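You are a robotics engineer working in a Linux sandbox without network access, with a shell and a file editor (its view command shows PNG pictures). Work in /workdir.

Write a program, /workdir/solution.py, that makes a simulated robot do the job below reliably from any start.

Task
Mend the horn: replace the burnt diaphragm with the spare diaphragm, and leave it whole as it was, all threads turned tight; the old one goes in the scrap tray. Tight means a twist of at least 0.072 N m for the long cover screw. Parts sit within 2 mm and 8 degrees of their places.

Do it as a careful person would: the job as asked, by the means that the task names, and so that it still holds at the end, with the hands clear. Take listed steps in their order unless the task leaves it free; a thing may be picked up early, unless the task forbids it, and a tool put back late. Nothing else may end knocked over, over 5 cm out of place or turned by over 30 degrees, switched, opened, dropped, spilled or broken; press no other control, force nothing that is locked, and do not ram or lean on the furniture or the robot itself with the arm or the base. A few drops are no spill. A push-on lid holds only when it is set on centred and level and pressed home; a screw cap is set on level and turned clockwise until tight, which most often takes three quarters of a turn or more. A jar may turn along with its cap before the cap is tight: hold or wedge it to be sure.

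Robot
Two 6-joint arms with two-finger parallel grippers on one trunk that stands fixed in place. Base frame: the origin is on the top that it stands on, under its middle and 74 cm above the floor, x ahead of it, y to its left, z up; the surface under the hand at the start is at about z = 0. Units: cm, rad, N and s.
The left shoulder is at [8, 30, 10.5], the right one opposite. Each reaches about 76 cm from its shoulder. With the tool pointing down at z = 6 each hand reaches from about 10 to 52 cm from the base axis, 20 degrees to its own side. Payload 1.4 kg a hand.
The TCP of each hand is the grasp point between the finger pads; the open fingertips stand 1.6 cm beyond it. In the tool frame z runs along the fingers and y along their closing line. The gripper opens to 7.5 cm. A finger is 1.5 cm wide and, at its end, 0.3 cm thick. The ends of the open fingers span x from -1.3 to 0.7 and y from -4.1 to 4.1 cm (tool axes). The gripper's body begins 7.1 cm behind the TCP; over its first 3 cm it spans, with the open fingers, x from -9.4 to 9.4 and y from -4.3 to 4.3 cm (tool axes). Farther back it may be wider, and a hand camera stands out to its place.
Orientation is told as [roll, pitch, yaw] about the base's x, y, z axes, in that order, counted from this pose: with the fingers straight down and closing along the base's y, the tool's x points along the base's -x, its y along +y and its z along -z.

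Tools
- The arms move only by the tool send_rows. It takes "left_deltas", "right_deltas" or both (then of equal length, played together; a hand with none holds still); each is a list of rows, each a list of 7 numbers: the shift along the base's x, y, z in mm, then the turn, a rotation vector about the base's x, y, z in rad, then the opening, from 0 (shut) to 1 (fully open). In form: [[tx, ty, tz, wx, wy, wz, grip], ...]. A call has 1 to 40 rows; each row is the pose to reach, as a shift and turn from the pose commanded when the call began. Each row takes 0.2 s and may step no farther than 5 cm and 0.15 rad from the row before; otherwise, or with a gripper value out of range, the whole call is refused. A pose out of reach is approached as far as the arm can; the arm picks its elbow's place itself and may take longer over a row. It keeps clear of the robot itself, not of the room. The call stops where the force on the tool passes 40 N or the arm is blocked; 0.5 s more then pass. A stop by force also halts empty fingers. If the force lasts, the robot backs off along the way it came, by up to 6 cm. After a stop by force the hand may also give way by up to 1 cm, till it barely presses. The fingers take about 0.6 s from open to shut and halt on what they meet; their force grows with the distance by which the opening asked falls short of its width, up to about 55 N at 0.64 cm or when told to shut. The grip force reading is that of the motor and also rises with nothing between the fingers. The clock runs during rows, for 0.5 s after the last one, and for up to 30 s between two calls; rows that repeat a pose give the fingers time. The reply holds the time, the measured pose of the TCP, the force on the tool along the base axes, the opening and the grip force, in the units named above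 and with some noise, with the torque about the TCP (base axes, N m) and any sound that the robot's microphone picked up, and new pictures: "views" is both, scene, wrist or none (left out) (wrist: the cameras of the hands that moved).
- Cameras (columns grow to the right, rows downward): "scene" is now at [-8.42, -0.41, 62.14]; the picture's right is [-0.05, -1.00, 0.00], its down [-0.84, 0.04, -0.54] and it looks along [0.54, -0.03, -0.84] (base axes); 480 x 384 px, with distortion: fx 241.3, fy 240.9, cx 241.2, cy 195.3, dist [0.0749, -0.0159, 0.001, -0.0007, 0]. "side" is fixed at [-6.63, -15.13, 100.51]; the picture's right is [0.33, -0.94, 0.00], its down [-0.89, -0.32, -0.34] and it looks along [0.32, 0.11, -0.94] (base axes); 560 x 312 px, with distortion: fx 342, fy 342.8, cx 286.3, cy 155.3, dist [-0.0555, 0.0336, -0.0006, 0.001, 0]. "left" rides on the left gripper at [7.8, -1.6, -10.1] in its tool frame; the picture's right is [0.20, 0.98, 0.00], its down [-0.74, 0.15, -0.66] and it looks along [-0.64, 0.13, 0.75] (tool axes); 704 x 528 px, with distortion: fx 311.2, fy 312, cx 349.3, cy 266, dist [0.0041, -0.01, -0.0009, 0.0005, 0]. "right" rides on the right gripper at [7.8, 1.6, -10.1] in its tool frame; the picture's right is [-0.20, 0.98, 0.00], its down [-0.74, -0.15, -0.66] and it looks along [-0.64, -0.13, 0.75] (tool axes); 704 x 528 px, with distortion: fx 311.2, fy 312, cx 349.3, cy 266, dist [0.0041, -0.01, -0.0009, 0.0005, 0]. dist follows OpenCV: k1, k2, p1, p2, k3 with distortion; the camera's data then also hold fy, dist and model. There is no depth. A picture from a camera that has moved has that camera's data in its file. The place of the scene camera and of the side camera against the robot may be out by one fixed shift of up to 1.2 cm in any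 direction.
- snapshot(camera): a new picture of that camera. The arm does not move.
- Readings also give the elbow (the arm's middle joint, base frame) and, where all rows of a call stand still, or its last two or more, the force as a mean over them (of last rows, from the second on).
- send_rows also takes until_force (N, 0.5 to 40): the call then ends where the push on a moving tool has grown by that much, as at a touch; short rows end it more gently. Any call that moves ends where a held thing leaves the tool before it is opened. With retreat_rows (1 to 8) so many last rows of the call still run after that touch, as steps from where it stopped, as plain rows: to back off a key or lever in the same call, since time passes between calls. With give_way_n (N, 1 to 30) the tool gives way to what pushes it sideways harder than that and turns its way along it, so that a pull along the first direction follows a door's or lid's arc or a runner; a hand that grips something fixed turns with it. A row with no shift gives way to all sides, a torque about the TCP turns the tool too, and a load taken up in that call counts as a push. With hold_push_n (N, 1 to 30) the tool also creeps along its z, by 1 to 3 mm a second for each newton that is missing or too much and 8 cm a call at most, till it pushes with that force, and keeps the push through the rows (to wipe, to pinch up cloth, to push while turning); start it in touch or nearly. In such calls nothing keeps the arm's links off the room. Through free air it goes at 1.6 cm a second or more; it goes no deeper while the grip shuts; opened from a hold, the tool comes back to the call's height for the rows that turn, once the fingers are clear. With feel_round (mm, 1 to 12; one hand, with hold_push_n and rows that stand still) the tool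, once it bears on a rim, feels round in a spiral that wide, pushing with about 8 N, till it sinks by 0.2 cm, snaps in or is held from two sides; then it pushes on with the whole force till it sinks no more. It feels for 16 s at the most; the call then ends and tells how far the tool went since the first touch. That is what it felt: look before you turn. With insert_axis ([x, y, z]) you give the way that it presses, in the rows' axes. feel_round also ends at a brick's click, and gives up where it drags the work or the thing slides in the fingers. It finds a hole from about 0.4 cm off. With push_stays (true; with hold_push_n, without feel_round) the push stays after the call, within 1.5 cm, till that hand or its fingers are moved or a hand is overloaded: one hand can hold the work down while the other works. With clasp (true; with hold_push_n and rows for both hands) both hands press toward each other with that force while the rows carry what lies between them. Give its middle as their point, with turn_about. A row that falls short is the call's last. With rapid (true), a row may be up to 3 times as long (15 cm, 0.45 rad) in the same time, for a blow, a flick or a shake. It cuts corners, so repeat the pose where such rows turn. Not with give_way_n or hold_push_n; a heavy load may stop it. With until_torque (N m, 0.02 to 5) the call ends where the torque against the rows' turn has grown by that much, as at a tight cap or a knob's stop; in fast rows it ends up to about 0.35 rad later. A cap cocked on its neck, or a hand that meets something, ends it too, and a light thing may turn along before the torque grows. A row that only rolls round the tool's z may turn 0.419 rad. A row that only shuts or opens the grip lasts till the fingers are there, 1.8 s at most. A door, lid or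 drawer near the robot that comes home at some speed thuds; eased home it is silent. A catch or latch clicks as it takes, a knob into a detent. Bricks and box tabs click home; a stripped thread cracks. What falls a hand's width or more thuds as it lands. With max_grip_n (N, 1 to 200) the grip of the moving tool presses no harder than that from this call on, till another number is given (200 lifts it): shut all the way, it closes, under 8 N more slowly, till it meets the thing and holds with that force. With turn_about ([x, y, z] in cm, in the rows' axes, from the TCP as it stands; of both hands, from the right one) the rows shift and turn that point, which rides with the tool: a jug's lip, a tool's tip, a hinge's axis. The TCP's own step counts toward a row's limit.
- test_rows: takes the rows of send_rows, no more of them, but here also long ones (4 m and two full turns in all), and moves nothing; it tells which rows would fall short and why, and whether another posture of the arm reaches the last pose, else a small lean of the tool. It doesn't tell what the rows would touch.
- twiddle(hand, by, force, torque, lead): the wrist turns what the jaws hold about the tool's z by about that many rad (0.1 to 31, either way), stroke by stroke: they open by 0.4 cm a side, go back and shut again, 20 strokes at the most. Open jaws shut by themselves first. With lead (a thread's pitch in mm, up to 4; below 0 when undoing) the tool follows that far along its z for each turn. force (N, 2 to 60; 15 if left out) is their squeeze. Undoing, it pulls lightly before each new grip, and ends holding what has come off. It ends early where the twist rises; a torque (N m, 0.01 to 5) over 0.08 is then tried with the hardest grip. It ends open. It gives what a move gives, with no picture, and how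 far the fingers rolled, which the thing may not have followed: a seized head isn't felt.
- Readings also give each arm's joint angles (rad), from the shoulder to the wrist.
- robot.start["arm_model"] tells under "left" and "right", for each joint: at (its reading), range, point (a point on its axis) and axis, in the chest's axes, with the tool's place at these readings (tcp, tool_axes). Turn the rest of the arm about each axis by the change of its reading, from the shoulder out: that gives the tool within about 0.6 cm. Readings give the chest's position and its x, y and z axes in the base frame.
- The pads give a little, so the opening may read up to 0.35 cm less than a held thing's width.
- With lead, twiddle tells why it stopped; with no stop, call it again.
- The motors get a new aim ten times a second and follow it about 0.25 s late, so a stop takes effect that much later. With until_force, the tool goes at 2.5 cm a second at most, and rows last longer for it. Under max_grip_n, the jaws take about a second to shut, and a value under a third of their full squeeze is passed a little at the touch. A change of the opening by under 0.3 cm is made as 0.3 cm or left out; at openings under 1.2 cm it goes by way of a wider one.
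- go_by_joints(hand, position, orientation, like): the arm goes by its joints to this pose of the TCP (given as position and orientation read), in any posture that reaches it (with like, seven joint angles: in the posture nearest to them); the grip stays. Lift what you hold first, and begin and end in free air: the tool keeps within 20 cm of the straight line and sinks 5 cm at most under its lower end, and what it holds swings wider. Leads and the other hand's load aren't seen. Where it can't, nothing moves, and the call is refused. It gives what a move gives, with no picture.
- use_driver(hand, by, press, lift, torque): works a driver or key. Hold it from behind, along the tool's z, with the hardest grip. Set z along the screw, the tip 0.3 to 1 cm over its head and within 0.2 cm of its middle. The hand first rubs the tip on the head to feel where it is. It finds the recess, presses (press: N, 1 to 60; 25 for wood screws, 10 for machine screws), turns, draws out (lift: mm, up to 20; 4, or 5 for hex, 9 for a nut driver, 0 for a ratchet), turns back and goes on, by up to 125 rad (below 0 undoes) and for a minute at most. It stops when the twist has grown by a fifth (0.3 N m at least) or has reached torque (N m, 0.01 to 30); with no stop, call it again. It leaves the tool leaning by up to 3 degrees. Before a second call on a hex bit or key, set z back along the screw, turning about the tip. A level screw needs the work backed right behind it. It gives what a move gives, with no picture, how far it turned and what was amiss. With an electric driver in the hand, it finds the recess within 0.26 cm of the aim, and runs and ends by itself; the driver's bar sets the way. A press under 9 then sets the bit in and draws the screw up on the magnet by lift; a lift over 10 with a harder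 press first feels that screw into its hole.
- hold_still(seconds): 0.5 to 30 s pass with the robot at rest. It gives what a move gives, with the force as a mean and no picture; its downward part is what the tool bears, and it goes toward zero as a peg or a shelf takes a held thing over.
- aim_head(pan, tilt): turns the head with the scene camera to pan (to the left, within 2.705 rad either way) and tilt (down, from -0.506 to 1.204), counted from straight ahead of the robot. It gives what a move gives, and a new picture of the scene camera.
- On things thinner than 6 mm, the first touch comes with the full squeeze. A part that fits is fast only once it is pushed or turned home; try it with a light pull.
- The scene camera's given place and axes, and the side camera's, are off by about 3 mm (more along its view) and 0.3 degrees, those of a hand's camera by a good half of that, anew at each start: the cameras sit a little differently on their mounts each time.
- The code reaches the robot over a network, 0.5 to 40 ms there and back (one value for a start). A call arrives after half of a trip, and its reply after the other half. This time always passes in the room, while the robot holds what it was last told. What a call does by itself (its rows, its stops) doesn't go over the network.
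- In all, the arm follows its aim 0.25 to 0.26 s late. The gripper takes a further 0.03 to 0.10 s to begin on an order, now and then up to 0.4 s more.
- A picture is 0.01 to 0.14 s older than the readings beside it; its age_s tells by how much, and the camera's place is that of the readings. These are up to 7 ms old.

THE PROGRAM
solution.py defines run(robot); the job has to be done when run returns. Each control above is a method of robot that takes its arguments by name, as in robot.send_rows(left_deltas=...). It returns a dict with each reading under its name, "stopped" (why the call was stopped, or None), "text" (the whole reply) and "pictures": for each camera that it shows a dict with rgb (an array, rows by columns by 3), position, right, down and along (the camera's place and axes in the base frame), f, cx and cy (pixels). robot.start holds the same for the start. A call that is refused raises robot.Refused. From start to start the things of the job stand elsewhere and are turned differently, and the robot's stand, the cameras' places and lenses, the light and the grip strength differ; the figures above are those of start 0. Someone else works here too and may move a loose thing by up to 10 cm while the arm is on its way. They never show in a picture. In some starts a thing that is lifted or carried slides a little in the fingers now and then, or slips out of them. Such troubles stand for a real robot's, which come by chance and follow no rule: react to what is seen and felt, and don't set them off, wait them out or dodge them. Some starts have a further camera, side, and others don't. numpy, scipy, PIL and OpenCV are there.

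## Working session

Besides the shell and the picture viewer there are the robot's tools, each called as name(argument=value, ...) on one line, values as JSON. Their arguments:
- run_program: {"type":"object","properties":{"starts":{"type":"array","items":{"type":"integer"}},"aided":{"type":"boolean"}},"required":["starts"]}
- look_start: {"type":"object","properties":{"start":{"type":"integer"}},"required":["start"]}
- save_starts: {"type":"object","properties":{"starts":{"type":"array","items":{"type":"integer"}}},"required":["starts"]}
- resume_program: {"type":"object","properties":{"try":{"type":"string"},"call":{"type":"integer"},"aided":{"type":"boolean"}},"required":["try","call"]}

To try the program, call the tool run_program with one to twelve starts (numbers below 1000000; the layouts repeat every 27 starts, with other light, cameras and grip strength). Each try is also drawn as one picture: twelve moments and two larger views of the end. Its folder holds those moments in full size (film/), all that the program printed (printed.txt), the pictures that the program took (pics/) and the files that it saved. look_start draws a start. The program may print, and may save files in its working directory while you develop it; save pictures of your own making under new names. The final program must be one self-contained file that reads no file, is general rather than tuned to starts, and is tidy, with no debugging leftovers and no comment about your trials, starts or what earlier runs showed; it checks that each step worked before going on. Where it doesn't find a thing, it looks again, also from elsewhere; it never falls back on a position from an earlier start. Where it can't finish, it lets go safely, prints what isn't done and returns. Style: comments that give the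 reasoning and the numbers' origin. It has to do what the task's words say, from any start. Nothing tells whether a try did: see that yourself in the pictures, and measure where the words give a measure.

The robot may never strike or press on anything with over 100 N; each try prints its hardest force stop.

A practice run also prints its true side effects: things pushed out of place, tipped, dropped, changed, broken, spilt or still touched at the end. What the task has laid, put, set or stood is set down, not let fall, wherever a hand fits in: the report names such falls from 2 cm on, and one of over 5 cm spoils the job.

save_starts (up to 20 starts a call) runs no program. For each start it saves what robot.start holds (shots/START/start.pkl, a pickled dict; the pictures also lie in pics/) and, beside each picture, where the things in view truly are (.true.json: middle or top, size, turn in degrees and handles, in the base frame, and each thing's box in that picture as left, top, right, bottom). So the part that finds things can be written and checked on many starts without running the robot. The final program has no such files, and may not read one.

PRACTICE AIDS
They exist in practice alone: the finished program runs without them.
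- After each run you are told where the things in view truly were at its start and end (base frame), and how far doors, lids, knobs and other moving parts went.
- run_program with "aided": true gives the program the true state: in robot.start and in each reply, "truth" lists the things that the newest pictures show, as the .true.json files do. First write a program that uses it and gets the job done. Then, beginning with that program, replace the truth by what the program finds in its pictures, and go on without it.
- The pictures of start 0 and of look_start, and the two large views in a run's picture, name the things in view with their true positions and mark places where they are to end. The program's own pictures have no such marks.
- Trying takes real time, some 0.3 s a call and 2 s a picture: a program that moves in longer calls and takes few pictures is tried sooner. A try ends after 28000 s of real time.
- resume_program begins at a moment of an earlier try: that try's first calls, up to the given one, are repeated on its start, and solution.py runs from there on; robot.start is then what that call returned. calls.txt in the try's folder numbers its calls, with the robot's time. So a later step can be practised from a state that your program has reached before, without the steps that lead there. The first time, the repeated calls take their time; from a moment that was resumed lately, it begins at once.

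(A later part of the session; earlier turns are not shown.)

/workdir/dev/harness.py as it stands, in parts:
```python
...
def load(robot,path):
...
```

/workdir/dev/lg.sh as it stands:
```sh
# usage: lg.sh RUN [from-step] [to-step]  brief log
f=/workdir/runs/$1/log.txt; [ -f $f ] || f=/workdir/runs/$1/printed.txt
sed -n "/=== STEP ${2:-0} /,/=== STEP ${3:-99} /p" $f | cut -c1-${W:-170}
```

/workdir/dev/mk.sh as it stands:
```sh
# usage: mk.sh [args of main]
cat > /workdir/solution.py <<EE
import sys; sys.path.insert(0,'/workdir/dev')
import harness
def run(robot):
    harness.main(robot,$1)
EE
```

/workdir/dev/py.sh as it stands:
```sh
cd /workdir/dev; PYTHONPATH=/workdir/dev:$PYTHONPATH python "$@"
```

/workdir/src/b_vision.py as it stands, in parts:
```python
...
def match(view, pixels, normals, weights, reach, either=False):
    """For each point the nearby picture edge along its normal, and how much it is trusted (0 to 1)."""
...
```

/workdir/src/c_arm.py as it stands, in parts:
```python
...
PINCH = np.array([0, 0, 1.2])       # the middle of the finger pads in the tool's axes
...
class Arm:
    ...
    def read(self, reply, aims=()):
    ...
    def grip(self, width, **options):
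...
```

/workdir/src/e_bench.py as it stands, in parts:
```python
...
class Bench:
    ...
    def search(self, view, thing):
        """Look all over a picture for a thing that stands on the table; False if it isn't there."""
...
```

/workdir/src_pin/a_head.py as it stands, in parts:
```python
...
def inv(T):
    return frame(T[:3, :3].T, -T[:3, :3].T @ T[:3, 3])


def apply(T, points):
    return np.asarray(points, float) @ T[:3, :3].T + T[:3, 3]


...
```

View /workdir/v/a.png

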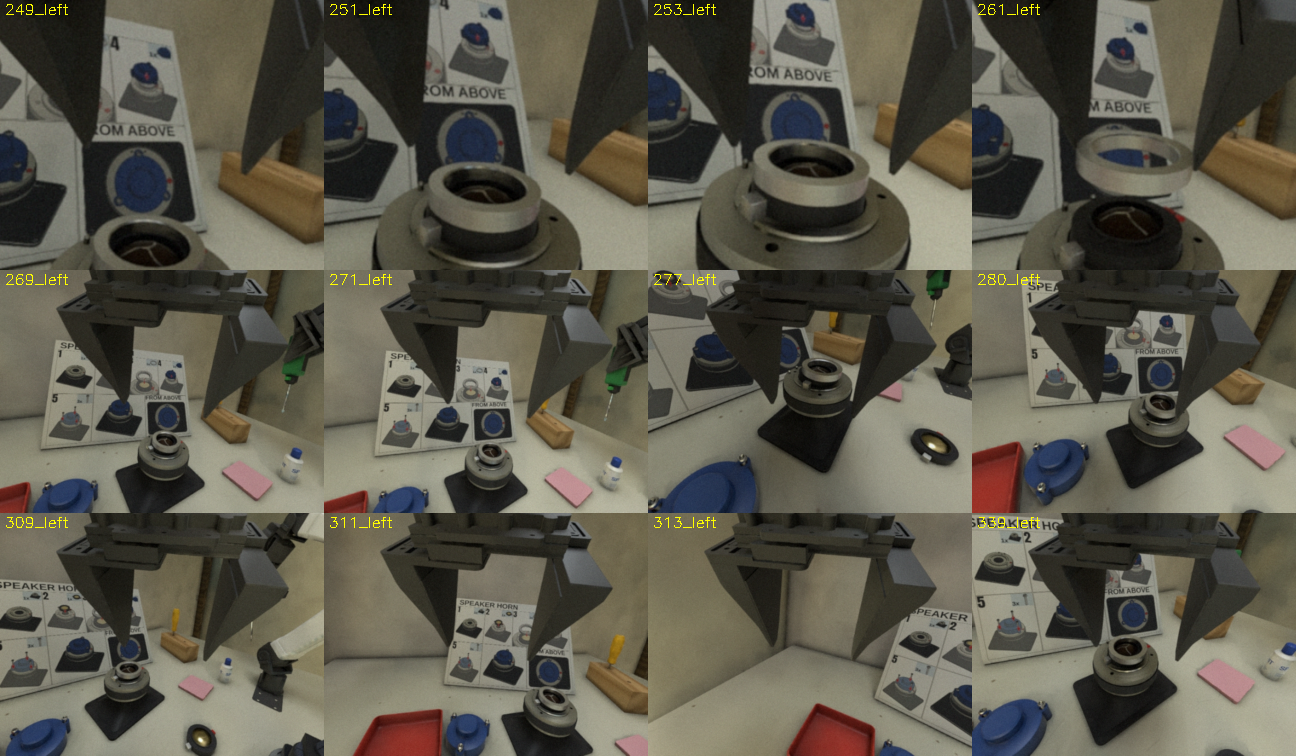

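```bash
cd /workdir && sed -n 150,515p src/b_vision.py
```

```text
            o, d = eye[:2] - self.at, rays[:, :2]
            a, b = (d * d).sum(1), d @ o
            root = b * b - a * (o @ o - radius ** 2)
            half = np.sqrt(np.maximum(root, 0))
            return np.where(root > 0, (-b - half) / a, np.inf), np.where(root > 0, (half - b) / a, -np.inf)

        (a, b), (c, d) = slab(eye[2], rays[:, 2], *self.z), within(self.radius)
        enter, leave = np.maximum(a, c), np.minimum(b, d)
        if self.bore:
            a, b = within(self.bore)
            enter = np.where((enter > a) & (enter < b), b, enter)
        return np.where((enter < leave) & (enter > 0), enter, np.inf)

    def outline(self, eye):
        parts, (low, high) = [np.zeros((0, 6))], self.z
        for name, radius, z in (('t', self.radius, high), ('b', self.radius, low),
                                ('i', self.bore, high), ('j', self.bore, low)):
            if name in self.edges:
                c, s = circle(1, max(16, int(2 * np.pi * radius / self.step))).T
                parts.append(np.c_[self.at + radius * np.c_[c, s], 0 * c + z, -s, c, 0 * c])
        for out in grazing(eye[:2], self.at, self.radius) if 's' in self.edges else []:
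            foot = self.at + self.radius * out
            parts.append(line_points(np.r_[foot, low], np.r_[foot, high], self.step))
        return np.vstack(parts)

    def distance(self, points):
        beyond = np.c_[np.linalg.norm(points[:, :2] - self.at, axis=1) - self.radius,
                       np.maximum(self.z[0] - points[:, 2], points[:, 2] - self.z[1])]
        return np.linalg.norm(np.maximum(beyond, 0), axis=1) + np.minimum(beyond.max(1), 0)

    def corners(self):
        rim = self.at + circle(self.radius, 8 if self.radius > 1 else 3)
        return np.array([[x, y, z] for x, y in rim for z in self.z])


class Rod(Drum):
    """A thin shiny drum. It mirrors the room, so it is found by its width and not by its colour."""

    def __init__(self, radius, z):
        super().__init__('chrome', radius, z, edges='')


def cast(scene, rays):
    """Depth and material of the first solid on each ray; scene lists (solids, their pose in the camera)."""
    depth, material = np.full(len(rays), np.inf), np.zeros(len(rays), int)
    for solids, T in scene:
        eye, local = inv(T)[:3, 3], rays @ T[:3, :3] + 1e-9
        for solid in solids:
            reach = solid.hit(eye, local)
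            material[reach < depth] = solid.material
            depth = np.minimum(depth, reach)
    return depth, material


class Edges:
    """The points of a model's outline that are in sight and have a change of colour across them."""

    def __init__(self, view, solids, T, others=()):
        rows = np.vstack([s.outline(inv(T)[:3, 3]) for s in solids])
        seen = apply(T, rows[:, :3])
        rows = rows[(seen[:, 2] > 2) & view.shows(view.pixel(seen))]
        seen = apply(T, rows[:, :3])
        pixels = view.pixel(seen)
        along = view.pixel(apply(T, rows[:, :3] + .01 * rows[:, 3:])) - pixels
        normals = np.c_[-along[:, 1], along[:, 0]] / (np.linalg.norm(along, axis=1, keepdims=True) + 1e-9)
        # Rays 0.4 and 2 px to either side tell whether the edge is hidden, and what lies beside it.
        rays, across = seen / seen[:, 2:], np.c_[normals / view.focal, np.zeros(len(rows))]
        depth, material = cast([(solids, T), *others], np.vstack([rays + k * across for k in (.4, -.4, 2, -2)]))
        depth, material = depth.reshape(4, -1)[:2], material.reshape(4, -1)
        keep = (depth.max(0) > seen[:, 2] - .15) & (depth.min(0) > seen[:, 2] - .6)
        keep &= (material[0] == material[2]) & (material[1] == material[3])
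        # The steel plate mirrors what stands on it, so no edge shows at the foot of that.
        keep &= ~((material[:2] == STEEL).any(0) & (rows[:, 2] < .3))
        shiny = keep & np.isin(material[:2], (SHINY, BLUE)).any(0)
        step = MEAN[material[0]] - MEAN[material[1]]
        weights = step / (SPREAD[material[0]] ** 2 + SPREAD[material[1]] ** 2)
        contrast = (weights * step).sum(1)
        keep = keep & (contrast > 2) | shiny
        self.points, self.pixels, self.normals = rows[keep, :3], pixels[keep], normals[keep]
        # The expected step scores 1; in shade, where all steps are smaller, they count for more.
        expected = (MEAN[material[0], 0] + MEAN[material[1], 0])[keep] / 2
        light = view.light[tuple(np.round(self.pixels).astype(int).T[::-1])]
        gain = np.clip((expected + 25) / (light + 25), .8, 1.7)
        self.weights = weights[keep] * (gain / (contrast[keep] + 1e-9))[:, None]
        # Bright metal may be lighter or darker than what is beside it: a step either way will do.
        self.shiny = shiny[keep]
        self.weights[self.shiny] = np.outer(5 / (light[self.shiny] + 25), [1, .5, 0])


def match(view, pixels, normals, weights, reach, either=False):
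    """For each point the nearby picture edge along its normal, and how much it is trusted (0 to 1)."""
    offsets = np.arange(-reach, reach + .01, .5)
    across, along = normals[:, None], np.c_[normals[:, 1], -normals[:, 0]][:, None]
    at = pixels[:, None] + offsets[:, None] * across
    step = sum(view.sample(at + k * along + 1.2 * across) - view.sample(at + k * along - 1.2 * across)
               for k in (-1.5, 0, 1.5)) / 3
    step *= weights[:, None]
    strength = np.where(np.reshape(either, (-1, 1)), np.linalg.norm(step, axis=2), step.sum(2))
    before, here, after = strength[:, :-2], strength[:, 1:-1], strength[:, 2:]
    score = np.where((here >= before) & (here > after),
                     np.minimum(here, .6) * (1 - .5 * (offsets[1:-1] / reach) ** 2), -1)
    best = np.arange(len(pixels)), score.argmax(1)
    bend = np.minimum(before[best] - 2 * here[best] + after[best], -1e-6)
    offset = offsets[1:-1][best[1]] + .25 * (before[best] - after[best]) / bend
    trust = np.where(score[best] > 0, np.clip((here[best] - .1) / .3, 0, 1), 0)
    return pixels + np.where(trust > 0, offset, 0)[:, None] * normals, trust


def match_rod(view, rod, T, others, reach):
    """Points on a rod's axis, their normals and places in the picture, and how much these are trusted."""
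    points = np.outer(np.arange(*rod.z, .2)[1:], UP)
    seen = apply(T, points)
    pixels = view.pixel(seen)
    along = (pixels[-1] - pixels[0]) / np.linalg.norm(pixels[-1] - pixels[0])
    normal = np.array([-along[1], along[0]])
    half = np.linalg.norm(view.pixel(seen + rod.radius * np.cross(T[:3, 2], seen) /
                                     np.linalg.norm(np.cross(T[:3, 2], seen), axis=1, keepdims=True)) - pixels, axis=1)
    offsets, across = np.arange(-reach, reach + .01, .25), np.arange(-reach - 12, reach + 12, .5)
    at = pixels[:, None] + across[:, None] * normal
    change = sum(view.sample(at + k * along + .5 * normal) - view.sample(at + k * along - .5 * normal)
                 for k in (-2, 0, 2)) / 3
    # The rod is a band in which the colour keeps changing, with calm on both sides; blur widens it by 1.5 px.
    busy = 1 - np.exp(-((change * [1, 1.5, 2]) ** 2).sum(2) / 4 ** 2)
    beyond = abs(across - offsets[:, None]) - half[:, None, None] - 1.5
    score = (busy[:, None] * -np.sin(np.pi * np.clip(beyond / 4, -1, 1))).sum(2)
    free = view.shows(pixels - 5 * normal) & view.shows(pixels + 5 * normal)
    free &= cast(others, seen / seen[:, 2:])[0] > seen[:, 2]
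    score = cv2.blur(score * free[:, None], (1, 11))
    trust = np.clip(score.max(1) / 3, 0, 1) * free
    return points, np.tile(normal, (len(points), 1)), pixels + offsets[score.argmax(1), None] * normal, trust


def best_shift(view, edges, reach, sharp):
    """The shift in the picture, of up to reach pixels, at which the whole outline fits best.

    If sharp, only sharp edges count, and not the soft shadows that lie round everything.
    """
    smooth, stride = cv2.GaussianBlur(view.colour, (0, 0), 1.8), 1 if sharp else 2
    picture = 1.5 * (view.colour - smooth) if sharp else smooth
    slopes = [cv2.Sobel(picture, -1, dx, 1 - dx) * .6 * ~view.hidden[..., None] for dx in (1, 0)]
    gx, gy = [np.pad(g, ((reach, reach), (reach, reach), (0, 0))) for g in slopes]
    some = slice(None, None, max(1, len(edges.pixels) // 200))
    score = 0
    for (u, v), (nx, ny), w, either in zip(np.round(edges.pixels[some]).astype(int), edges.normals[some],
                                           edges.weights[some], edges.shiny[some]):
        window = np.s_[v:v + 2 * reach + 1:stride, u:u + 2 * reach + 1:stride]
        step = (gx[window] * nx + gy[window] * ny) * w
        score = score + np.clip(np.linalg.norm(step, axis=2) if either else step.sum(2), -.15, .45)
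    row, column = np.unravel_index(score.argmax(), score.shape)
    return stride * np.array([column, row]) - reach


def pixel_slopes(view, T, points, normals):
    """How far each point moves along its normal in the picture for each of the six nudges of T."""
    seen = apply(T, points)
    base = view.pixel(seen)
    g = np.stack([((view.pixel(seen + 1e-3 * axis) - base) * normals).sum(1) * 1e3 for axis in T[:3, :3].T], 1)
    return base, np.c_[g, np.cross(points, g)]


class Fit:
    """The pose of a model in the camera that puts its outline on the picture's edges.

    guess and doubt (its covariance) are what is known beforehand. share is the part of the outline
    that ends within a pixel of an edge, count the number of such points.
    """
    # Neighbouring points err alike, so each counts as a measurement good to 0.8 px only.
    NOISE = .8

    def __init__(self, view, solids, guess, doubt, others=(), start=None):
        self.pose, self.prior, self.doubt = guess if start is None else start, doubt, doubt
        self.share, self.count, self.needed = 0., 0, .45
        known = np.linalg.inv(doubt)
        edges = Edges(view, solids, self.pose, others)
        if len(edges.points) < 12:
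            return
        _, J = pixel_slopes(view, self.pose, edges.points, edges.normals)
        unsure = 3 * np.sqrt(((J @ doubt) * J).sum(1).max())
        # In the wrong place up to 0.4 of an outline meets edges by chance, and more if it may roam.
        # But the ring mirrors the table and the burnt diaphragm is black on black: they show only half of theirs.
        self.needed = np.interp(unsure, (10, 30), (.45, .56)) * (.72 if solids in (RING, BURNT) else 1)
        for reach, sharp in ((70, False), (14, True)) if unsure > 9 and start is None else ():
            edges = Edges(view, solids, self.pose, others)
            if len(edges.points) < 12:
                return
            _, J = pixel_slopes(view, self.pose, edges.points, edges.normals)
            wanted = edges.normals @ best_shift(view, edges, int(min(unsure, reach)), sharp)
            self.pose = nudge(self.pose, np.linalg.solve(
                J.T @ J / 50 + known, J.T @ wanted / 50 + known @ gap(self.pose, guess)))
        for reach in (9, 7, 5, 4, 3, 2.5, 2.5)[0 if unsure > 5 else 2:]:
            edges = Edges(view, solids, self.pose, others)
            if len(edges.points) < 12:
                return
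            matches = match(view, edges.pixels, edges.normals, edges.weights, reach, edges.shiny)
            found = [(edges.points, edges.normals, *matches)]
            found += [match_rod(view, solid, self.pose, others, reach) for solid in solids if isinstance(solid, Rod)]
            points, normals, aims, trust = (np.concatenate(part) for part in zip(*found))
            for _ in range(3):
                pixels, J = pixel_slopes(view, self.pose, points, normals)
                miss = ((aims - pixels) * normals).sum(1)
                weight = trust / (1 + (4 * miss / reach) ** 2) ** 2 / (self.NOISE * reach / 2.5) ** 2
                info = J.T @ (J * weight[:, None]) + known
                self.pose = nudge(self.pose, np.linalg.solve(
                    info, J.T @ (weight * miss) + known @ gap(self.pose, guess)))
        self.good, self.points = (trust > .3) & (abs(miss) < 1), points
        self.doubt, self.count = np.linalg.inv(info), int(self.good.sum())
        self.share = self.good[:len(edges.points)].mean()

    def sound(self):
        return self.share > self.needed and self.count >= 18


def tab_turn(view, solids, T, others):
    """By how much a part fitted at T is turned wrong; 0 unless its tabs or lugs clearly fit better elsewhere.

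    Its round outline fits at any turn, and a fit may lay one side of a tab on the other side.
    """
    turns, scores = np.radians(np.arange(-30, 31, 1.5)) * (2 if solids is COVER else 1), []
    for turn in turns:
        edges = Edges(view, solids, T @ turned(turn), others)
        tabs = np.linalg.norm(edges.points[:, :2], axis=1) > solids[0].radius + .05
        if tabs.sum() < 3:
            scores.append(0)
            continue
        aims, trust = match(view, edges.pixels[tabs], edges.normals[tabs], edges.weights[tabs], 2, edges.shiny[tabs])
        scores.append(trust @ np.exp(-((aims - edges.pixels[tabs]) ** 2).sum(1) / 1.5) / (tabs.sum() + 10))
    here = np.max(scores, where=abs(turns) < .06, initial=.25)
    return turns[np.argmax(scores)] if max(scores) > 1.3 * here else 0


# The two fingers as a hand camera sees them: corners in the right tool's axes, y counted from the
# finger's inner face (measured from the pictures). The left hand is the mirror image.
FINGER_OUTLINES = (
    np.array([[-4.93, -.22, -3.15], [-.7, -.01, 1.66], [.49, -.06, 1.87], [.64, -.28, 1.74],
              [.65, -.75, -1.02], [.57, -2.36, -4.7], [.42, -2.49, -6.74]]),
    np.array([[.58, 2.5, -6.1], [.61, 2.5, -5.22], [.63, .74, -1.02], [.63, .26, 1.78],
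              [.39, .02, 2.05], [-1.08, -.04, 1.14], [-6.37, .3, -4.77]]))


def finger_outlines(mirror, width):
    return [(outline + [0, side * width / 2, 0]) * [1, mirror, 1] for side, outline in zip((-1, 1), FINGER_OUTLINES)]


def hide_gripper(view, mount, mirror, width):
    """Mark the part of a hand camera's picture that the gripper itself covers."""
    w = width / 2
    first, second = finger_outlines(mirror, width)
    slide = np.array([[.5, -2.5 - w, -6.7], [.6, 3.7 - w, -6.2], [-2, 3.7 - w, -6.2], [.6, 3.7 - w, -7.6],
                      [.5, -2.5 - w, -7.2]]) * [1, mirror, 1]
    root = np.array([[.6, 2.5 + w, -6.1], [-6, 3.2 + w, -5.5], [-8, 3.2 + w, -7.2], [-8, w, -7.2],
                     [.6, w, -6.1]]) * [1, mirror, 1]
    body = np.array([[x, y, z] for x, z in ((.7, -7.4), (-8, -7), (2, -12)) for y in (4.4, -4.4)])
    mask = np.zeros(view.hidden.shape, np.uint8)
    for corners in (first, second, slide, body, np.vstack([first[[0, 5, 6]], slide[:1]]),
                    np.vstack([second[[0, 6]], root])):
        pixels = view.pixel(apply(inv(mount), corners)).round().astype(np.int32)
        cv2.fillPoly(mask, [pixels if corners is first or corners is second else cv2.convexHull(pixels)], 1)
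    mask[470:, 150:560] = 1
    view.hidden = cv2.dilate(mask, cv2.getStructuringElement(cv2.MORPH_ELLIPSE, (11, 11))) > 0


def fit_mount(view, given, mirror, width):
    """Where the camera really sits in the tool's axes: a millimetre or two from the given place."""
    points, directions = [], []
    for outline in finger_outlines(mirror, width):
        for a, b in zip(outline, outline[1:]):
            length = np.linalg.norm(b - a)
            for share in np.linspace(0, 1, max(2, int(length / .15)) + 2)[1:-1]:
                if (a + share * (b - a))[0] > -3:
                    points.append(apply(inv(given), a + share * (b - a)))
                    directions.append(given[:3, :3].T @ (b - a) / length)
    points, directions = np.array(points), np.array(directions)
    T, known = np.eye(4), np.diag(np.r_[[.2] * 3, [.004] * 3] ** -2)
    for reach in (10, 8, 6, 4, 3, 2.5, 2.5):
        pixels = view.pixel(apply(T, points))
        along = view.pixel(apply(T, points + .01 * directions)) - pixels
        normals = mirror * np.c_[-along[:, 1], along[:, 0]] / np.linalg.norm(along, axis=1, keepdims=True)
        aims, trust = match(view, pixels, normals, np.tile([1 / 90, 0, 0], (len(points), 1)), reach)
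        for _ in range(3):
            pixels, J = pixel_slopes(view, T, points, normals)
            miss = ((aims - pixels) * normals).sum(1)
            weight = trust / (1 + (4 * miss / reach) ** 2) ** 2 / (reach / 2.5) ** 2
            T = nudge(T, np.linalg.solve(J.T @ (J * weight[:, None]) + known,
                                         J.T @ (weight * miss) + known @ gap(T, np.eye(4))))
    return given @ inv(T)


def patches(view, label, colour, height, areas):
    """The places, at that height, of the patches of that colour and size."""
    mask = (label == list(MATERIALS).index(colour)) & ~view.hidden
    _, _, stats, centres = cv2.connectedComponentsWithStats(mask.astype(np.uint8))
    rays = view.ray(centres[1:]) @ view.pose[:3, :3].T
    depths = (height - view.pose[2, 3]) / np.minimum(rays[:, 2], -1e-3)
    sizes = stats[1:, cv2.CC_STAT_AREA] * depths ** 2 / view.focal.prod()
    return (view.pose[:3, 3] + rays * depths[:, None])[(depths > 0) & (sizes > areas[0]) & (sizes < areas[1])]


def table_map(view, xs, ys, height):
    """The picture redrawn as a map at that height: its points, and their shade (nan if unseen) and redness."""
    grid = np.stack(np.meshgrid(xs, ys, height, indexing='ij'), -1)[:, :, 0]
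    seen = apply(inv(view.pose), grid)
    pixels = view.pixel(seen)
    shown = view.shows(pixels.reshape(-1, 2)).reshape(grid.shape[:2]) & (seen[..., 2] > 2)
    light, _, red = np.moveaxis(view.sample(pixels), 2, 0)
    return grid, np.where(shown, np.log(light + 20), np.nan), shown * red / (light + 20)


def table_end(view):
    """The y of the table's left end: the line beyond the arm's foot along which the picture darkens most."""
    ys = np.arange(41, 75, .5)
    shade = table_map(view, np.arange(20, 66), ys, 0)[1]
    steps = (shade[:, :-3] - shade[:, 3:]).clip(-.3, .3)
    return ys[np.argmax(np.nansum(steps, 0) / (np.isfinite(steps).sum(0) + 5))]


def dark_rings(view, radii, gleaming=False):
    """Poses, the likeliest first, at which the table shows a dark ring, turned by where it is reddest.

    It is sought at the height of a diaphragm's top. At one of the radii it has to be darker than
    what is round most of it and, if gleaming, than its middle.
    """
    step = .35
    grid, shade, red = table_map(view, np.arange(0, 62, step), np.arange(-62, 62, step), 1)

    def around(values, radius, count):
        return np.array([np.roll(values, cells, (0, 1)) for cells in circle(-radius / step, count).round().astype(int)])

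    ring = np.min([around(shade, radius, 12) for radius in radii], axis=0)
    score = np.quantile(np.nan_to_num(around(shade, max(radii) + 1.6, 12) - ring), .4, axis=0)
    if gleaming:
        score = np.minimum(score, np.median(np.nan_to_num(around(shade, .5, 4).max(0) - ring), axis=0))
    score = cv2.blur(score, (3, 3))
    peaks = np.argwhere((score > .15) & (score == cv2.dilate(score, np.ones((15, 15)))))
    redness = np.max([around(red, radius, 36) for radius in (2.7, 3.1, 3.5)], axis=0)
    return [upright(grid[i, j] - UP, np.radians(90 + 10 * redness[:, i, j].argmax()))
            for i, j in sorted(peaks, key=lambda peak: -score[tuple(peak)])]


def agreement(view, label, scene):
    """How much of the solids in scene has their colours in the picture, each colour counting alike."""
    corners = view.pixel(np.vstack([apply(T, solid.corners()) for solids, T in scene for solid in solids]))
    pixels = np.stack(np.meshgrid(*np.linspace(corners.min(0), corners.max(0), 40).T), -1).reshape(-1, 2)
    pixels = pixels[view.shows(pixels)]
    material = cast(scene, view.ray(pixels))[1]
    found = label[tuple(pixels.round().astype(int).T[::-1])]
    shares = [np.mean(found[material == k] == k) for k in COLOURED if (material == k).sum() > 5]
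    return np.mean(shares) if shares else 1.


def likeness(view, T):
    """Which of the ring and the two diaphragms lies at T, as their outlines are much alike.

    The spare's dome is twice as bright as its frame. A frame's brightness is about 30, the ring's 60 or more.
    """
    rim, middle = (np.median(view.sample(view.pixel(apply(T, [np.c_[circle(radius, 12), np.ones(12)]])))[..., 0])
                   for radius in (2.4, .9))
    return SPARE if middle > 1.4 * rim else RING if rim > 52 else BURNT


def hide_spheres(view, spheres):
    """Mark the part of the picture that these spheres (base axes) cover, with 1 cm to spare."""
    mask, seen = np.zeros(view.hidden.shape, np.uint8), apply(inv(view.pose), spheres[:, :3])
    for point, pixel, radius in zip(seen, view.pixel(seen), spheres[:, 3] + 1):
        if point[2] > max(radius, .6 * np.linalg.norm(point[:2])):
            cv2.circle(mask, pixel.round().astype(int), int(view.focal[0] * radius / point[2]), 1, -1)
    view.hidden |= mask > 0
```

```bash
cd /workdir && bash dev/mk.sh "" && cat solution.py && cat dev/exp_slip.py && cat dev/lib.py && cat dev/ed.py
```

```text
import sys; sys.path.insert(0,'/workdir/dev')
import harness
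def run(robot):
    harness.main(robot,)
from harness import *
import re
# plans: (part, which carry of that part (0 = first), where): where = share of the way, or (thing, offset in its axes)
def run(robot,plans):
    key=int(sum(robot.start['pictures']['scene']['position'])*1e4)
    os.makedirs('/workdir/dev/tickets',exist_ok=True)
    for k in range(99):
        try: os.close(os.open('/workdir/dev/tickets/%d'%k,os.O_CREAT|os.O_EXCL)); break
        except FileExistsError: pass
    plan=list(plans[k%len(plans)]); print('[plan]',k,plan); arm_up(plan); main(robot)
def arm_up(plan):
    _travel=Job.travel; _steps=Job.steps; now=[0]
    def steps(job):
        def wrap_(k,f):
            def g(): now[0]=k; return f()
            return g
        return [(n,wrap_(k,f)) for k,(n,f) in enumerate(_steps(job))]
    Job.steps=steps
    def travel(job,arm,goal):
        if plan and arm.held and arm.held.name in PARTS and now[0]==plan[0][0]:
            _,where=plan.pop(0); part=arm.held
            if isinstance(where,float): arm.glide([arm.q+where*(job.way(arm,goal if goal.shape==(6,) else arm.reach(goal))[0]-arm.q)])
            else:
                p=apply(job.things[where[0]].pose,where[1])
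                for turn in (0,.4,-.4,.8,-.8):
                    q=arm.reach(upright(p,arm.bearing(p)+turn-heading_of(inv(part.local)))@inv(part.local))
                    if q is not None and job.room(arm,[q])[0]>1: _travel(job,arm,q); break
            print('[drop]',part.name,part.pose[:3,3]); arm.grip(7.5)
            try: arm.grip(0)
            finally: print('[fell]',{k:v for k,v in (true_of(job.robot.snapshot(camera=arm.side),part.name) or {}).items() if k in('centre','yaw','tilt')})
        _travel(job,arm,goal)
    Job.travel=travel
import sys,glob,pickle,time,os,json
sys.path.insert(0,'/workdir/dev')
for _f in sorted(glob.glob('/workdir/src/[a-h]_*.py')): exec(compile(open(_f).read(),_f,'exec'))
np.set_printoptions(suppress=True,precision=2,linewidth=190)
def draw(v,Fs,sc=2,pad=25,flip=True):
    im=cv2.resize(np.clip(v.rgb[:,:,::-1]*np.where(v.hidden,.7,1.25)[...,None],0,255).astype(np.uint8),None,fx=sc,fy=sc,interpolation=cv2.INTER_CUBIC)
    al=[]
    for F in (Fs if isinstance(Fs,list) else [Fs]):
        if not hasattr(F,'points'): continue
        uv=v.pixel(apply(F.pose,F.points)); al.append(uv)
        for p,g in zip(uv,F.good): cv2.circle(im,tuple(np.round(((p+.5)*sc-.5)*16).astype(int)),14,(0,255,0) if g else (0,0,255),-1,cv2.LINE_AA,4)
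    if al:
        uv=np.vstack(al); lo=np.maximum((uv.min(0)-pad)*sc,0).astype(int); hi=((uv.max(0)+pad)*sc).astype(int)
        if (hi>lo+4).all() and lo[0]<im.shape[1] and lo[1]<im.shape[0]: im=im[lo[1]:hi[1],lo[0]:hi[0]]
    return np.ascontiguousarray(im[::-1,::-1] if flip else im)
def sheet(ims,path,cols=4,size=480,labels=None):
    rows=(len(ims)+cols-1)//cols; M=np.zeros((rows*size,cols*size,3),np.uint8)
    for k,i in enumerate(ims):
        s=size/max(i.shape[:2]); i=cv2.resize(i,None,fx=s,fy=s,interpolation=cv2.INTER_AREA if s<1 else cv2.INTER_CUBIC)[:size,:size].copy()
        if labels: cv2.putText(i,str(labels[k]),(3,14),0,.5,(0,255,255),1)
        M[k//cols*size:k//cols*size+i.shape[0],k%cols*size:k%cols*size+i.shape[1]]=i
    cv2.imwrite(path,M)
def cov(t,r): return np.diag(np.r_[[t]*3,[r]*3]**2)
def calib(V,Ts,fn,p0,sig,rounds=5,others=None,doubts=None):
    """bundle adjust model parameters; Ts = first guesses of the model in each camera"""
    from scipy.spatial import cKDTree
    names=list(p0); p=dict(p0); G=list(Ts); others=others or [()]*len(V); doubts=doubts or [cov(.5,.05)]*len(V)
    for it in range(rounds):
        F=[Fit(v,fn(p),g,d,o,start=None if it==0 else T) for v,T,g,o,d in zip(V,Ts,G,others,doubts)]; Ts=[f.pose for f in F]
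        s=np.array([sig.get(n,sig['*']) for n in names]); H=np.diag(1/s**2); b=np.array([p0[n]-p[n] for n in names])/s**2
        for v,T,g,o,d in zip(V,Ts,G,others,doubts):
            E=Edges(v,fn(p),T,o)
            if len(E.points)<12: continue
            reach=[7,5,4,3,2.5,2.5,2.5,2.5][min(it,7)]
            aims,tr=match(v,E.pixels,E.normals,E.weights,reach,E.shiny); px,J=pixel_slopes(v,T,E.points,E.normals); r=((aims-px)*E.normals).sum(1)
            w=tr/(1+(3*r/reach)**2)**2/.5**2; A=[]
            base=np.vstack([x.outline(inv(T)[:3,3]) for x in fn(p)])
            for n in names:
                q=dict(p); q[n]+=.01; rows=np.vstack([x.outline(inv(T)[:3,3]) for x in fn(q)])
                if len(rows)!=len(base): q[n]-=.02; rows=np.vstack([x.outline(inv(T)[:3,3]) for x in fn(q)])
                i=cKDTree(base[:,:3]).query(E.points)[1] if len(rows)==len(base) else cKDTree(rows[:,:3]).query(E.points)[1]
                dd=rows[i,:3]-E.points; dd-=rows[i,3:]*(dd*rows[i,3:]).sum(1)[:,None]
                A.append((J[:,:3]*dd).sum(1)/(q[n]-p[n]))
            A=np.array(A).T; K=np.linalg.inv(d); Hp=np.linalg.inv(J.T*w@J+K); B=A.T*w@J
            H+=A.T*w@A-B@Hp@B.T; b+=A.T@(w*r)-B@Hp@(J.T@(w*r)+K@gap(T,g))
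        for n,x in zip(names,np.linalg.solve(H,b)): p[n]+=x
        print(it,{n:round(float(p[n]),2) for n in names},[round(float(f.share),2) for f in F])
    print('sd',dict(zip(names,np.sqrt(np.diag(np.linalg.inv(H))).round(3).tolist())))
    return p,[Fit(v,fn(p),g,d,o,start=T) for v,T,g,o,d in zip(V,Ts,G,others,doubts)]
class Fake:
    def __init__(s,start): s.start=start
def truth(L,name): return [t for t in L.get('truth',[]) if t['name'].startswith(name)]
def show_truth(L,*names):
    for t in L.get('truth',[]):
        if any(n in t['name'] for n in names): print('   T',{k:v for k,v in t.items() if k not in('box','moves','shut_open','size')})
def brief(o,side='right'): print('REPLY',' | '.join(l for l in o['text'].split('\n') if not l.startswith(('left_' if side=='right' else 'right_','chest','head',side+'_elbow',side+' joints'))))
def sub(f,a,b,n=1):
    f='/workdir/src/'+{'a':'a_head','b':'b_vision','c':'c_arm','d':'d_models','e':'e_bench','f':'f_parts','g':'g_job','h':'h_run'}[f]+'.py'
    s=open(f).read(); assert s.count(a)>=1,(f,a); assert n==0 or s.count(a)==1,('many',a); open(f,'w').write(s.replace(a,b))
```

```bash
cd /workdir && cat > dev/t110.py <<'E'
from lib import *
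import re
rows=[]
for log in sorted(glob.glob('/workdir/runs/0[6-9]*/log.txt')):
    L=open(log).read()
    for step in (5,8):
        m=re.search(r'=== STEP %d .*?(=== STEP|\Z)'%step,L,re.S)
        if not m: continue
        T=m.group(0).split('\n')
        k=next((i for i,l in enumerate(T) if 'left.grip(0)' in l),None)
        if k is None: continue
        pre=[l for l in T[:k] if re.match(r'\s*\.. \d+ l ring',l)]
        post=[l for l in T[k:] if re.match(r'\s*[.X]. \d+ l ring',l)]
        if not post or not pre: continue
        n=int(post[0][post[0].index('.' if post[0].strip()[0]=='.' else 'X')+2:].split()[0])
        f=os.path.dirname(log)+'/fits/%03d_ring.pkl'%n
        if not os.path.exists(f): continue
        d=pickle.load(open(f,'rb')); H=inv(d['mount']@d['fit'])
        tips=apply(H,[[0,-2.8,2.0],[0,2.8,2.0]])
        st=[l for l in T[:k] if 'settle' in l]
        rows.append((step,log.split('/')[-2],tips[:,2].round(2),apply(H,PINCH).round(2),d['width'],st[-1].split('calls')[-1] if st else '', 'True' in st[-1]))
for s in (5,8):
    R=[r for r in rows if r[0]==s]
    Z=np.array([r[2] for r in R]); P=np.array([r[3] for r in R])
    print(s,len(R),'tips',Z.mean(0),Z.std(0),np.percentile(Z.mean(1),[0,5,25,50,75,95,100]),'pinch',P.mean(0),P.std(0))
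    for r in sorted(R,key=lambda r:r[2].mean())[:4]+sorted(R,key=lambda r:r[2].mean())[-4:]: print('  ',r)
E
bash dev/py.sh /workdir/dev/t110.py; df -h /workdir | tail -1
```

```text
5 82 tips [0.46 0.46] [0.53 0.53] [0.21 0.3  0.35 0.39 0.46 0.51 5.16] pinch [-0.03  0.03  1.12] [0.22 0.35 0.54]
   (5, '085_start300', array([0.22, 0.21]), array([-0.02, -0.01,  0.86]), 5.35, ' 2', True)
   (5, '062_start24', array([0.23, 0.21]), array([ 0.05, -0.13,  0.88]), 5.35, ' 2', True)
   (5, '092_start315', array([0.28, 0.25]), array([ 0.08, -0.13,  0.92]), 5.43, ' 1', True)
   (5, '071_start104', array([0.29, 0.28]), array([ 0.06, -0.09,  0.94]), 5.36, ' 1', True)
   (5, '064_start63', array([0.53, 0.51]), array([-0.1 ,  0.16,  1.18]), 5.35, ' 0', True)
   (5, '062_start43', array([0.6 , 0.58]), array([-0.1 ,  0.16,  1.25]), 5.34, ' 1', True)
   (5, '075_start115', array([0.63, 0.61]), array([-0.04,  0.02,  1.28]), 5.31, ' 5', True)
   (5, '064_start72', array([5.14, 5.18]), array([-1.92,  3.05,  5.92]), 7.5, ' 2', True)
8 74 tips [0.44 0.43] [0.07 0.07] [0.28 0.32 0.39 0.43 0.48 0.56 0.61] pinch [-0.01 -0.    1.09] [0.07 0.12 0.07]
   (8, '092_start318', array([0.27, 0.29]), array([ 0.05, -0.08,  0.94]), 5.51, ' 4', True)
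   (8, '062_start25', array([0.33, 0.3 ]), array([-0.05,  0.02,  0.98]), 5.46, ' 3', True)
   (8, '064_start77', array([0.27, 0.36]), array([0.  , 0.04, 0.96]), 5.42, ' 10', False)
   (8, '062_start8', array([0.34, 0.3 ]), array([-0.03,  0.07,  0.98]), 5.51, ' 7', True)
   (8, '085_start309', array([0.57, 0.56]), array([-0.12,  0.2 ,  1.19]), 5.36, ' 0', True)
   (8, '075_start85', array([0.58, 0.57]), array([ 0.06, -0.31,  1.24]), 5.52, ' 2', True)
   (8, '085_start303', array([0.59, 0.56]), array([ 0.11, -0.12,  1.23]), 5.5, ' 2', True)
   (8, '075_start115', array([0.62, 0.6 ]), array([-0.02, -0.02,  1.26]), 5.45, ' 2', True)
/dev/vda        252G   15G   68G  18% /
```

```bash
cd /workdir && bash dev/mk.sh "last=6" && cat solution.py
```

```text
import sys; sys.path.insert(0,'/workdir/dev')
import harness
def run(robot):
    harness.main(robot,last=6)
```

run_program(starts=[334,336], aided=true)

```text
start 334: the program ran to its end; ended at 1003 s after 357 calls; force stops 0; side effects: none; picture: runs/094_start334/film.png
truly, at the start (base frame, cm): spare diaphragm middle [47.8, -8.3, 0.8], turned 86.0 degrees; blue driver cover middle [33.2, -15.0, 9.8], turned -90.0 degrees; long cover screw middle [36.9, -15.0, 9.0], turned -90.0 degrees; scrap top [33.8, 13.0, 0.4], turned -90.0 degrees; speaker horn middle [32.8, -15.0, 4.2], turned -90.0 degrees; cross screwdriver middle [45.6, -37.6, 10.1], turned 15.0 degrees; way bar (green end pushed in: it drives in; red: o middle [37.5, -39.2, 10.8], slid to -0.5 (shut -0.5, open 0.5); electric cross screwdriver middle [37.6, -39.7, 15.9], turned 15.0 degrees; tool block middle [41.7, -38.7, 3.5], turned 15.0 degrees; electric cross screwdriver shaft middle [37.6, -39.8, 5.5], turned to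 0.1 degrees (shut 0.0, open 360.0); scrap tray middle [33.8, 13.0, 1.5], turned -90.0 degrees; pink packing pad middle [23.3, -33.0, 0.4], turned -90.0 degrees; leaflet middle [63.2, -15.0, 13.3], turned -90.0 degrees; spirit bottle middle [18.3, -43.0, 4.1], turned -91.0 degrees; screw block middle [21.8, 1.0, 1.3], turned -90.0 degrees
truly, at the end (base frame, cm): spare diaphragm middle [18.1, -10.6, 0.8], turned -104.0 degrees; clamping ring middle [37.8, 26.0, 1.7], turned -37.0 degrees; blue driver cover middle [36.5, -0.3, 2.0], turned -76.0 degrees; burnt diaphragm middle [37.8, 26.0, 0.8], turned -37.0 degrees; scrap top [33.8, 13.0, 0.4], turned -90.0 degrees; electric cross screwdriver middle [37.6, -40.0, 15.9], turned 16.0 degrees; way bar (green end pushed in: it drives in; red: o middle [37.4, -39.4, 10.9], slid to -0.5 (shut -0.5, open 0.5); spirit bottle middle [18.3, -43.0, 4.1], turned -91.0 degrees; electric cross screwdriver shaft middle [37.5, -39.8, 5.5], turned to 14316.6 degrees (shut 0.0, open 360.0); pink packing pad middle [23.3, -33.0, 0.4], turned -90.0 degrees; cross screwdriver middle [45.6, -37.6, 10.1], turned 15.0 degrees; tool block middle [41.7, -38.7, 3.5], turned 15.0 degrees; speaker horn middle [32.8, -15.0, 4.2], turned -90.0 degrees; scrap tray middle [33.8, 13.0, 1.5], turned -90.0 degrees; screw block middle [21.8, 1.0, 1.3], turned -90.0 degrees
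truly, parts that move: way bar (green end pushed in: it drives in; red: o slides from -5 (shut) to 5 (open) mm: -5 at the start, -5 to -5 on the way, -5 at the end; electric cross screwdriver shaft turns from 0 (shut) to 360 (open) degrees: 0.1 at the start, 0.1 to 14316.6 on the way, 14316.6 at the end
[end] -0.7
FAILED lay the burnt diaphragm in the scrap tray GiveUp('the burnt diaphragm is nowhere to be seen')
['main_', '<lambda>', 'handle', 'persist', 'inspect', 'hunt']
X 5 M 1 pick False 1 seat False 0 sink 3 run_driver 3 hunt 7

start 336: the program ran to its end; ended at 462 s after 285 calls; force stops 0; side effects: hn drivers power is still touched; picture: runs/094_start336/film.png
truly, at the start (base frame, cm): spare diaphragm middle [15.5, 0.4, 0.8], turned 167.0 degrees; blue driver cover middle [33.2, 5.0, 9.8], turned -90.0 degrees; scrap top [33.8, 33.0, 0.4], turned -90.0 degrees; way bar (green end pushed in: it drives in; red: o middle [37.8, -27.3, 10.8], slid to -0.5 (shut -0.5, open 0.5); electric cross screwdriver middle [37.8, -27.7, 15.9], turned -16.0 degrees; scrap tray middle [33.8, 33.0, 1.5], turned -90.0 degrees; electric cross screwdriver shaft middle [37.6, -27.8, 5.5], turned to 0.1 degrees (shut 0.0, open 360.0); tool block middle [41.6, -29.2, 3.5], turned -19.0 degrees; cross screwdriver middle [45.4, -30.5, 10.1], turned -19.0 degrees; spirit bottle middle [18.3, -23.0, 4.1], turned -91.0 degrees; screw block middle [21.8, 21.0, 1.3], turned -90.0 degrees; speaker horn middle [32.8, 5.0, 4.2], turned -90.0 degrees; pink packing pad middle [23.3, -13.0, 0.4], turned -90.0 degrees; leaflet middle [56.9, 3.8, 13.3], turned -105.0 degrees
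truly, at the end (base frame, cm): spare diaphragm middle [14.8, 1.1, 0.8], turned -111.0 degrees; clamping ring middle [14.0, -7.2, 0.5], turned -116.0 degrees; blue driver cover middle [35.0, 21.9, 2.0], turned -55.0 degrees; long cover screw middle [38.0, 24.0, 1.7], turned 104.0 degrees; long cover screw middle [31.0, 23.4, 1.7], turned -61.0 degrees; burnt diaphragm middle [34.6, 33.2, 1.2], turned -30.0 degrees; scrap top [33.8, 33.0, 0.4], turned -90.0 degrees; electric cross screwdriver middle [26.7, -32.5, 29.3], turned -7.0 degrees; scrap tray middle [33.8, 33.0, 1.5], turned -90.0 degrees; way bar (green end pushed in: it drives in; red: o middle [27.0, -32.1, 24.3], slid to -0.5 (shut -0.5, open 0.5); electric cross screwdriver shaft middle [27.2, -32.7, 18.9], turned to 14155.1 degrees (shut 0.0, open 360.0); screw block middle [21.8, 21.0, 1.3], turned -90.0 degrees; cross screwdriver middle [45.4, -30.5, 10.1], turned -19.0 degrees; speaker horn middle [32.8, 5.0, 4.2], turned -90.0 degrees; spirit bottle middle [18.3, -23.0, 4.1], turned -91.0 degrees; tool block middle [41.6, -29.2, 3.5], turned -19.0 degrees
truly, parts that move: way bar (green end pushed in: it drives in; red: o slides from -5 (shut) to 5 (open) mm: -5 at the start, -5 to -5 on the way, -5 at the end; electric cross screwdriver shaft turns from 0 (shut) to 360 (open) degrees: 0.1 at the start, 0.1 to 14155.1 on the way, 14155.1 at the end
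[end] 0.8
[turn] driver [ 1. -0. -0. -1.  0.  4.] ERR [-13.3  -5.1  -0.1] mm tilt [-0.7  0.9]
X 0 M 0 pick False 0 seat False 0 sink 4 run_driver 3 hunt 0
```

```bash
cd /workdir && W=170 bash dev/lg.sh 094_start334 5 7 | head -64; sed -i 's#0\[6-9\]\*/log#09[4]*/log#' dev/t110.py; bash dev/py.sh /workdir/dev/t110.py 2>&1 | head -4;  sed -i 's#09\[4\]\*/log#0[6-9]*/log#' dev/t110.py
```

```text
=== STEP 5 take out the ring call 216 t 341.1 real 420
> park_part(ring) #216 t341
 = waiting_place(ring, [5]) (left h-1.05 t0.60,[35.86 27.01  0.  ]) 
 > pick(ring, left h-1.05 t0.60) #216 t341
  = left.grip(7.50) None at [ 31.45 -14.09  16.58] w 7.50 F [0.0, -0.5, 1.2] calls 1
  .  219 l horn 0.97/69 step [ 0.9 -1.4  2.6 -0.3 -0.2 -0. ] sd [1.8 1.9 2.1 0.3 0.2 0.2] ERR [-8.5  2.1 -0.5] mm yaw 0 tilt 0
  .  219 l ring 0.76/142 step [ 0.2 -0.2  0.   0.  -0.  -0. ] sd [1.1 1.1 0.4 0.2 0.2 1.7] ERR [-8.   1.9 -0.5] mm yaw 0 tilt 0
  .  221 l horn 0.98/151 step [-0.3  0.1 -0.5  0.  -0.  -0. ] sd [0.7 0.5 0.6 0.2 0.1 0.2] ERR [-8.6  2.1 -0.5] mm yaw 0 tilt 0
  .  221 l ring 0.79/147 step [-0.2  0.   0.  -0.   0.  -0. ] sd [0.4 0.4 0.3 0.2 0.2 1.7] ERR [-8.1  2.1 -0.4] mm yaw 0 tilt 0
  .  223 l horn 0.97/173 step [-1.3 -0.7 -0.2  0.1 -0.  -0.1] sd [0.5 0.4 0.6 0.1 0.1 0.1] ERR [-8.7  2.1 -0.5] mm yaw 0 tilt 0
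  .  223 l ring 0.83/155 step [-0.4 -0.2  0.1  0.   0.  -0. ] sd [0.3 0.3 0.3 0.2 0.2 1.7] ERR [-8.2  2.  -0.4] mm yaw 0 tilt 0
  = left.settle([ 31.66 -14.21  11.1 ], (0.15,0.15,0.10), 0.03) True at [ 31.66 -14.28  11.13] w 7.50 F [-0.7, 2.5, -0.4] calls 1
  = left.grip(0) None at [ 31.65 -14.23  10.89] w 5.37 F [0.7, -2.6, 1.8] calls 3
  = left.dip(3) -0.57 at [ 31.61 -14.11  14.26] w 5.37 F [2.8, -2.8, 0.2] calls 3
  .  231 l ring 0.70/121 step [ 0.7 -0.4  0.2  1.2  0.2  0. ] sd [1.2 1.5 1.3 1.9 1.5 2.5] ERR [-6.4  1.8 -0. ] mm yaw 0 tilt 4
  .  231 l horn 0.99/127 step [ 0.7 -0.   0.7 -0.1  0.   0. ] sd [0.4 0.4 0.7 0.1 0.1 0.1] ERR [-8.7  2.  -0.5] mm yaw 0 tilt 0
 < pick True
 > set_down(left, [35.86 27.01  0.  ]) #231 t364
  .  233 l ring 0.67/118 step [-0.2 -0.1 -0.2  0.2  0.4  0. ] sd [0.7 1.1 1.2 1.5 1.  2.6] ERR [-11.9   9.1  -4.2] mm yaw 2 tilt 11
  = left.dip(-1.21) 0.11 at [35.66 27.01  2.28] w 5.38 F [-4.8, 1.2, 8.4] calls 3
  = left.grip(5.48) None at [35.75 26.98  2.45] w 5.38 F [0.5, -0.8, 1.2] calls 1
  = left.grip(7.50) None at [35.75 26.98  2.45] w 7.48 F [0.1, 0.1, 0.8] calls 1
  = left.dip(3.50) 0.02 at [36.58 26.9   6.  ] w 7.48 F [2.0, 0.4, 0.4] calls 3
  .  243 l ring 0.54/120 step [ 2.7 -3.3  7.6 -0.8 -0.4 -0. ] sd [4.5 4.7 2.6 0.5 0.3 1.8] ERR [-14.7  10.9 -12.4] mm yaw 2 tilt 0
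  = left.grip(7.50) None at [36.08 26.98  5.22] w 7.48 F [0.3, 0.4, 1.2] calls 1
 < set_down True
< park_part True
=== STEP 6 lay the burnt diaphragm in the scrap tray call 244 t 384.5 real 481
> scrap(burnt diaphragm) #244 t384
 > inspect(scrap tray, left) #244 t384
  .w 246 l scrap tray 0.73/49 step [-35.9   8.8  -4.6   0.9   1.3  -0.3] sd [12.2 12.2  1.6  0.3  0.4  5.7] ERR [-14.2   9.2   0. ] mm yaw 1 tilt 0
 > pick(burnt diaphragm, left h-1.05 t0.60) #246 t389
  = left.grip(7.50) None at [ 31.51 -13.96  15.02] w 7.48 F [0.6, -0.5, 0.0] calls 1
  .  249 l horn 0.99/122 step [ 2.3 -3.   1.  -0.5 -0.2  0.1] sd [4.  3.  3.3 0.4 0.4 0.5] ERR [-8.5  2.2 -0.5] mm yaw 0 tilt 0
  X  249 l burnt diaphragm 0.17/14 step [ 0.7  1.2 -0.  -0.   0.  -0.6] sd [1.1 1.1 0.4 0.2 0.2 1.7] 
  = left.dip(3) -0.19 at [ 31.19 -13.47  18.12] w 7.48 F [2.0, -2.9, 0.9] calls 3
  = left.grip(7.50) None at [ 31.18 -13.46  18.06] w 7.48 F [-0.5, 1.9, -1.3] calls 1
 < pick False
< scrap False
 > inspect(horn, left) #253 t402
  .  255 l horn 0.99/233 step [-0.   1.2 -1.4  0.2 -0.   0.1] sd [0.8 1.  1.4 0.2 0.2 0.2] ERR [-8.4  2.1 -0.5] mm yaw 0 tilt 0
 .M 256 l burnt diaphragm 0.65/48 step [-2.3  4.1 -6.3  2.1  3.2 -0.2] sd [1.  1.  0.4 0.2 0.2 1.7] 
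= in_horn(burnt diaphragm) False 
> recover(burnt diaphragm) #256 t405
 > inspect(burnt diaphragm, left) #256 t405
  = search(view, burnt diaphragm) False 
  = search(view, burnt diaphragm) False 
  > hunt(burnt diaphragm) #260 t433
   > overview() #260 t433
   = search(view, burnt diaphragm) True [ 18.55 -10.55   1.1 ] yaw -10 ERR [-192.5 -365.5   11. ] mm yaw -63 tilt 0
  = search(view, burnt diaphragm) False 
  = search(view, burnt diaphragm) False 
  > hunt(burnt diaphragm) #268 t512
   > overview() #268 t512
   = search(view, burnt diaphragm) True [ 30.45 -19.65   1.46] yaw -73 ERR [ -77.7 -456.5   13.5] mm yaw -126 tilt 0
  = search(view, burnt diaphragm) False 
  = search(view, burnt diaphragm) False 
  > hunt(burnt diaphragm) #276 t583
   > overview() #276 t583
   = search(view, burnt diaphragm) True [38.5 26.2  1.1] yaw 50 ERR [ 7.  2. 11.] mm yaw -3 tilt 0
  = search(view, burnt diaphragm) False 
  = search(view, burnt diaphragm) False 
  > hunt(burnt diaphragm) #283 t646
   > overview() #283 t646
/workdir/dev/t110.py:25: RuntimeWarning: Mean of empty slice.
  print(s,len(R),'tips',Z.mean(0),Z.std(0),np.percentile(Z.mean(1),[0,5,25,50,75,95,100]),'pinch',P.mean(0),P.std(0))
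numpy/_core/_methods.py:144: RuntimeWarning: invalid value encountered in scalar divide
  ret = ret.dtype.type(ret / rcount)
```

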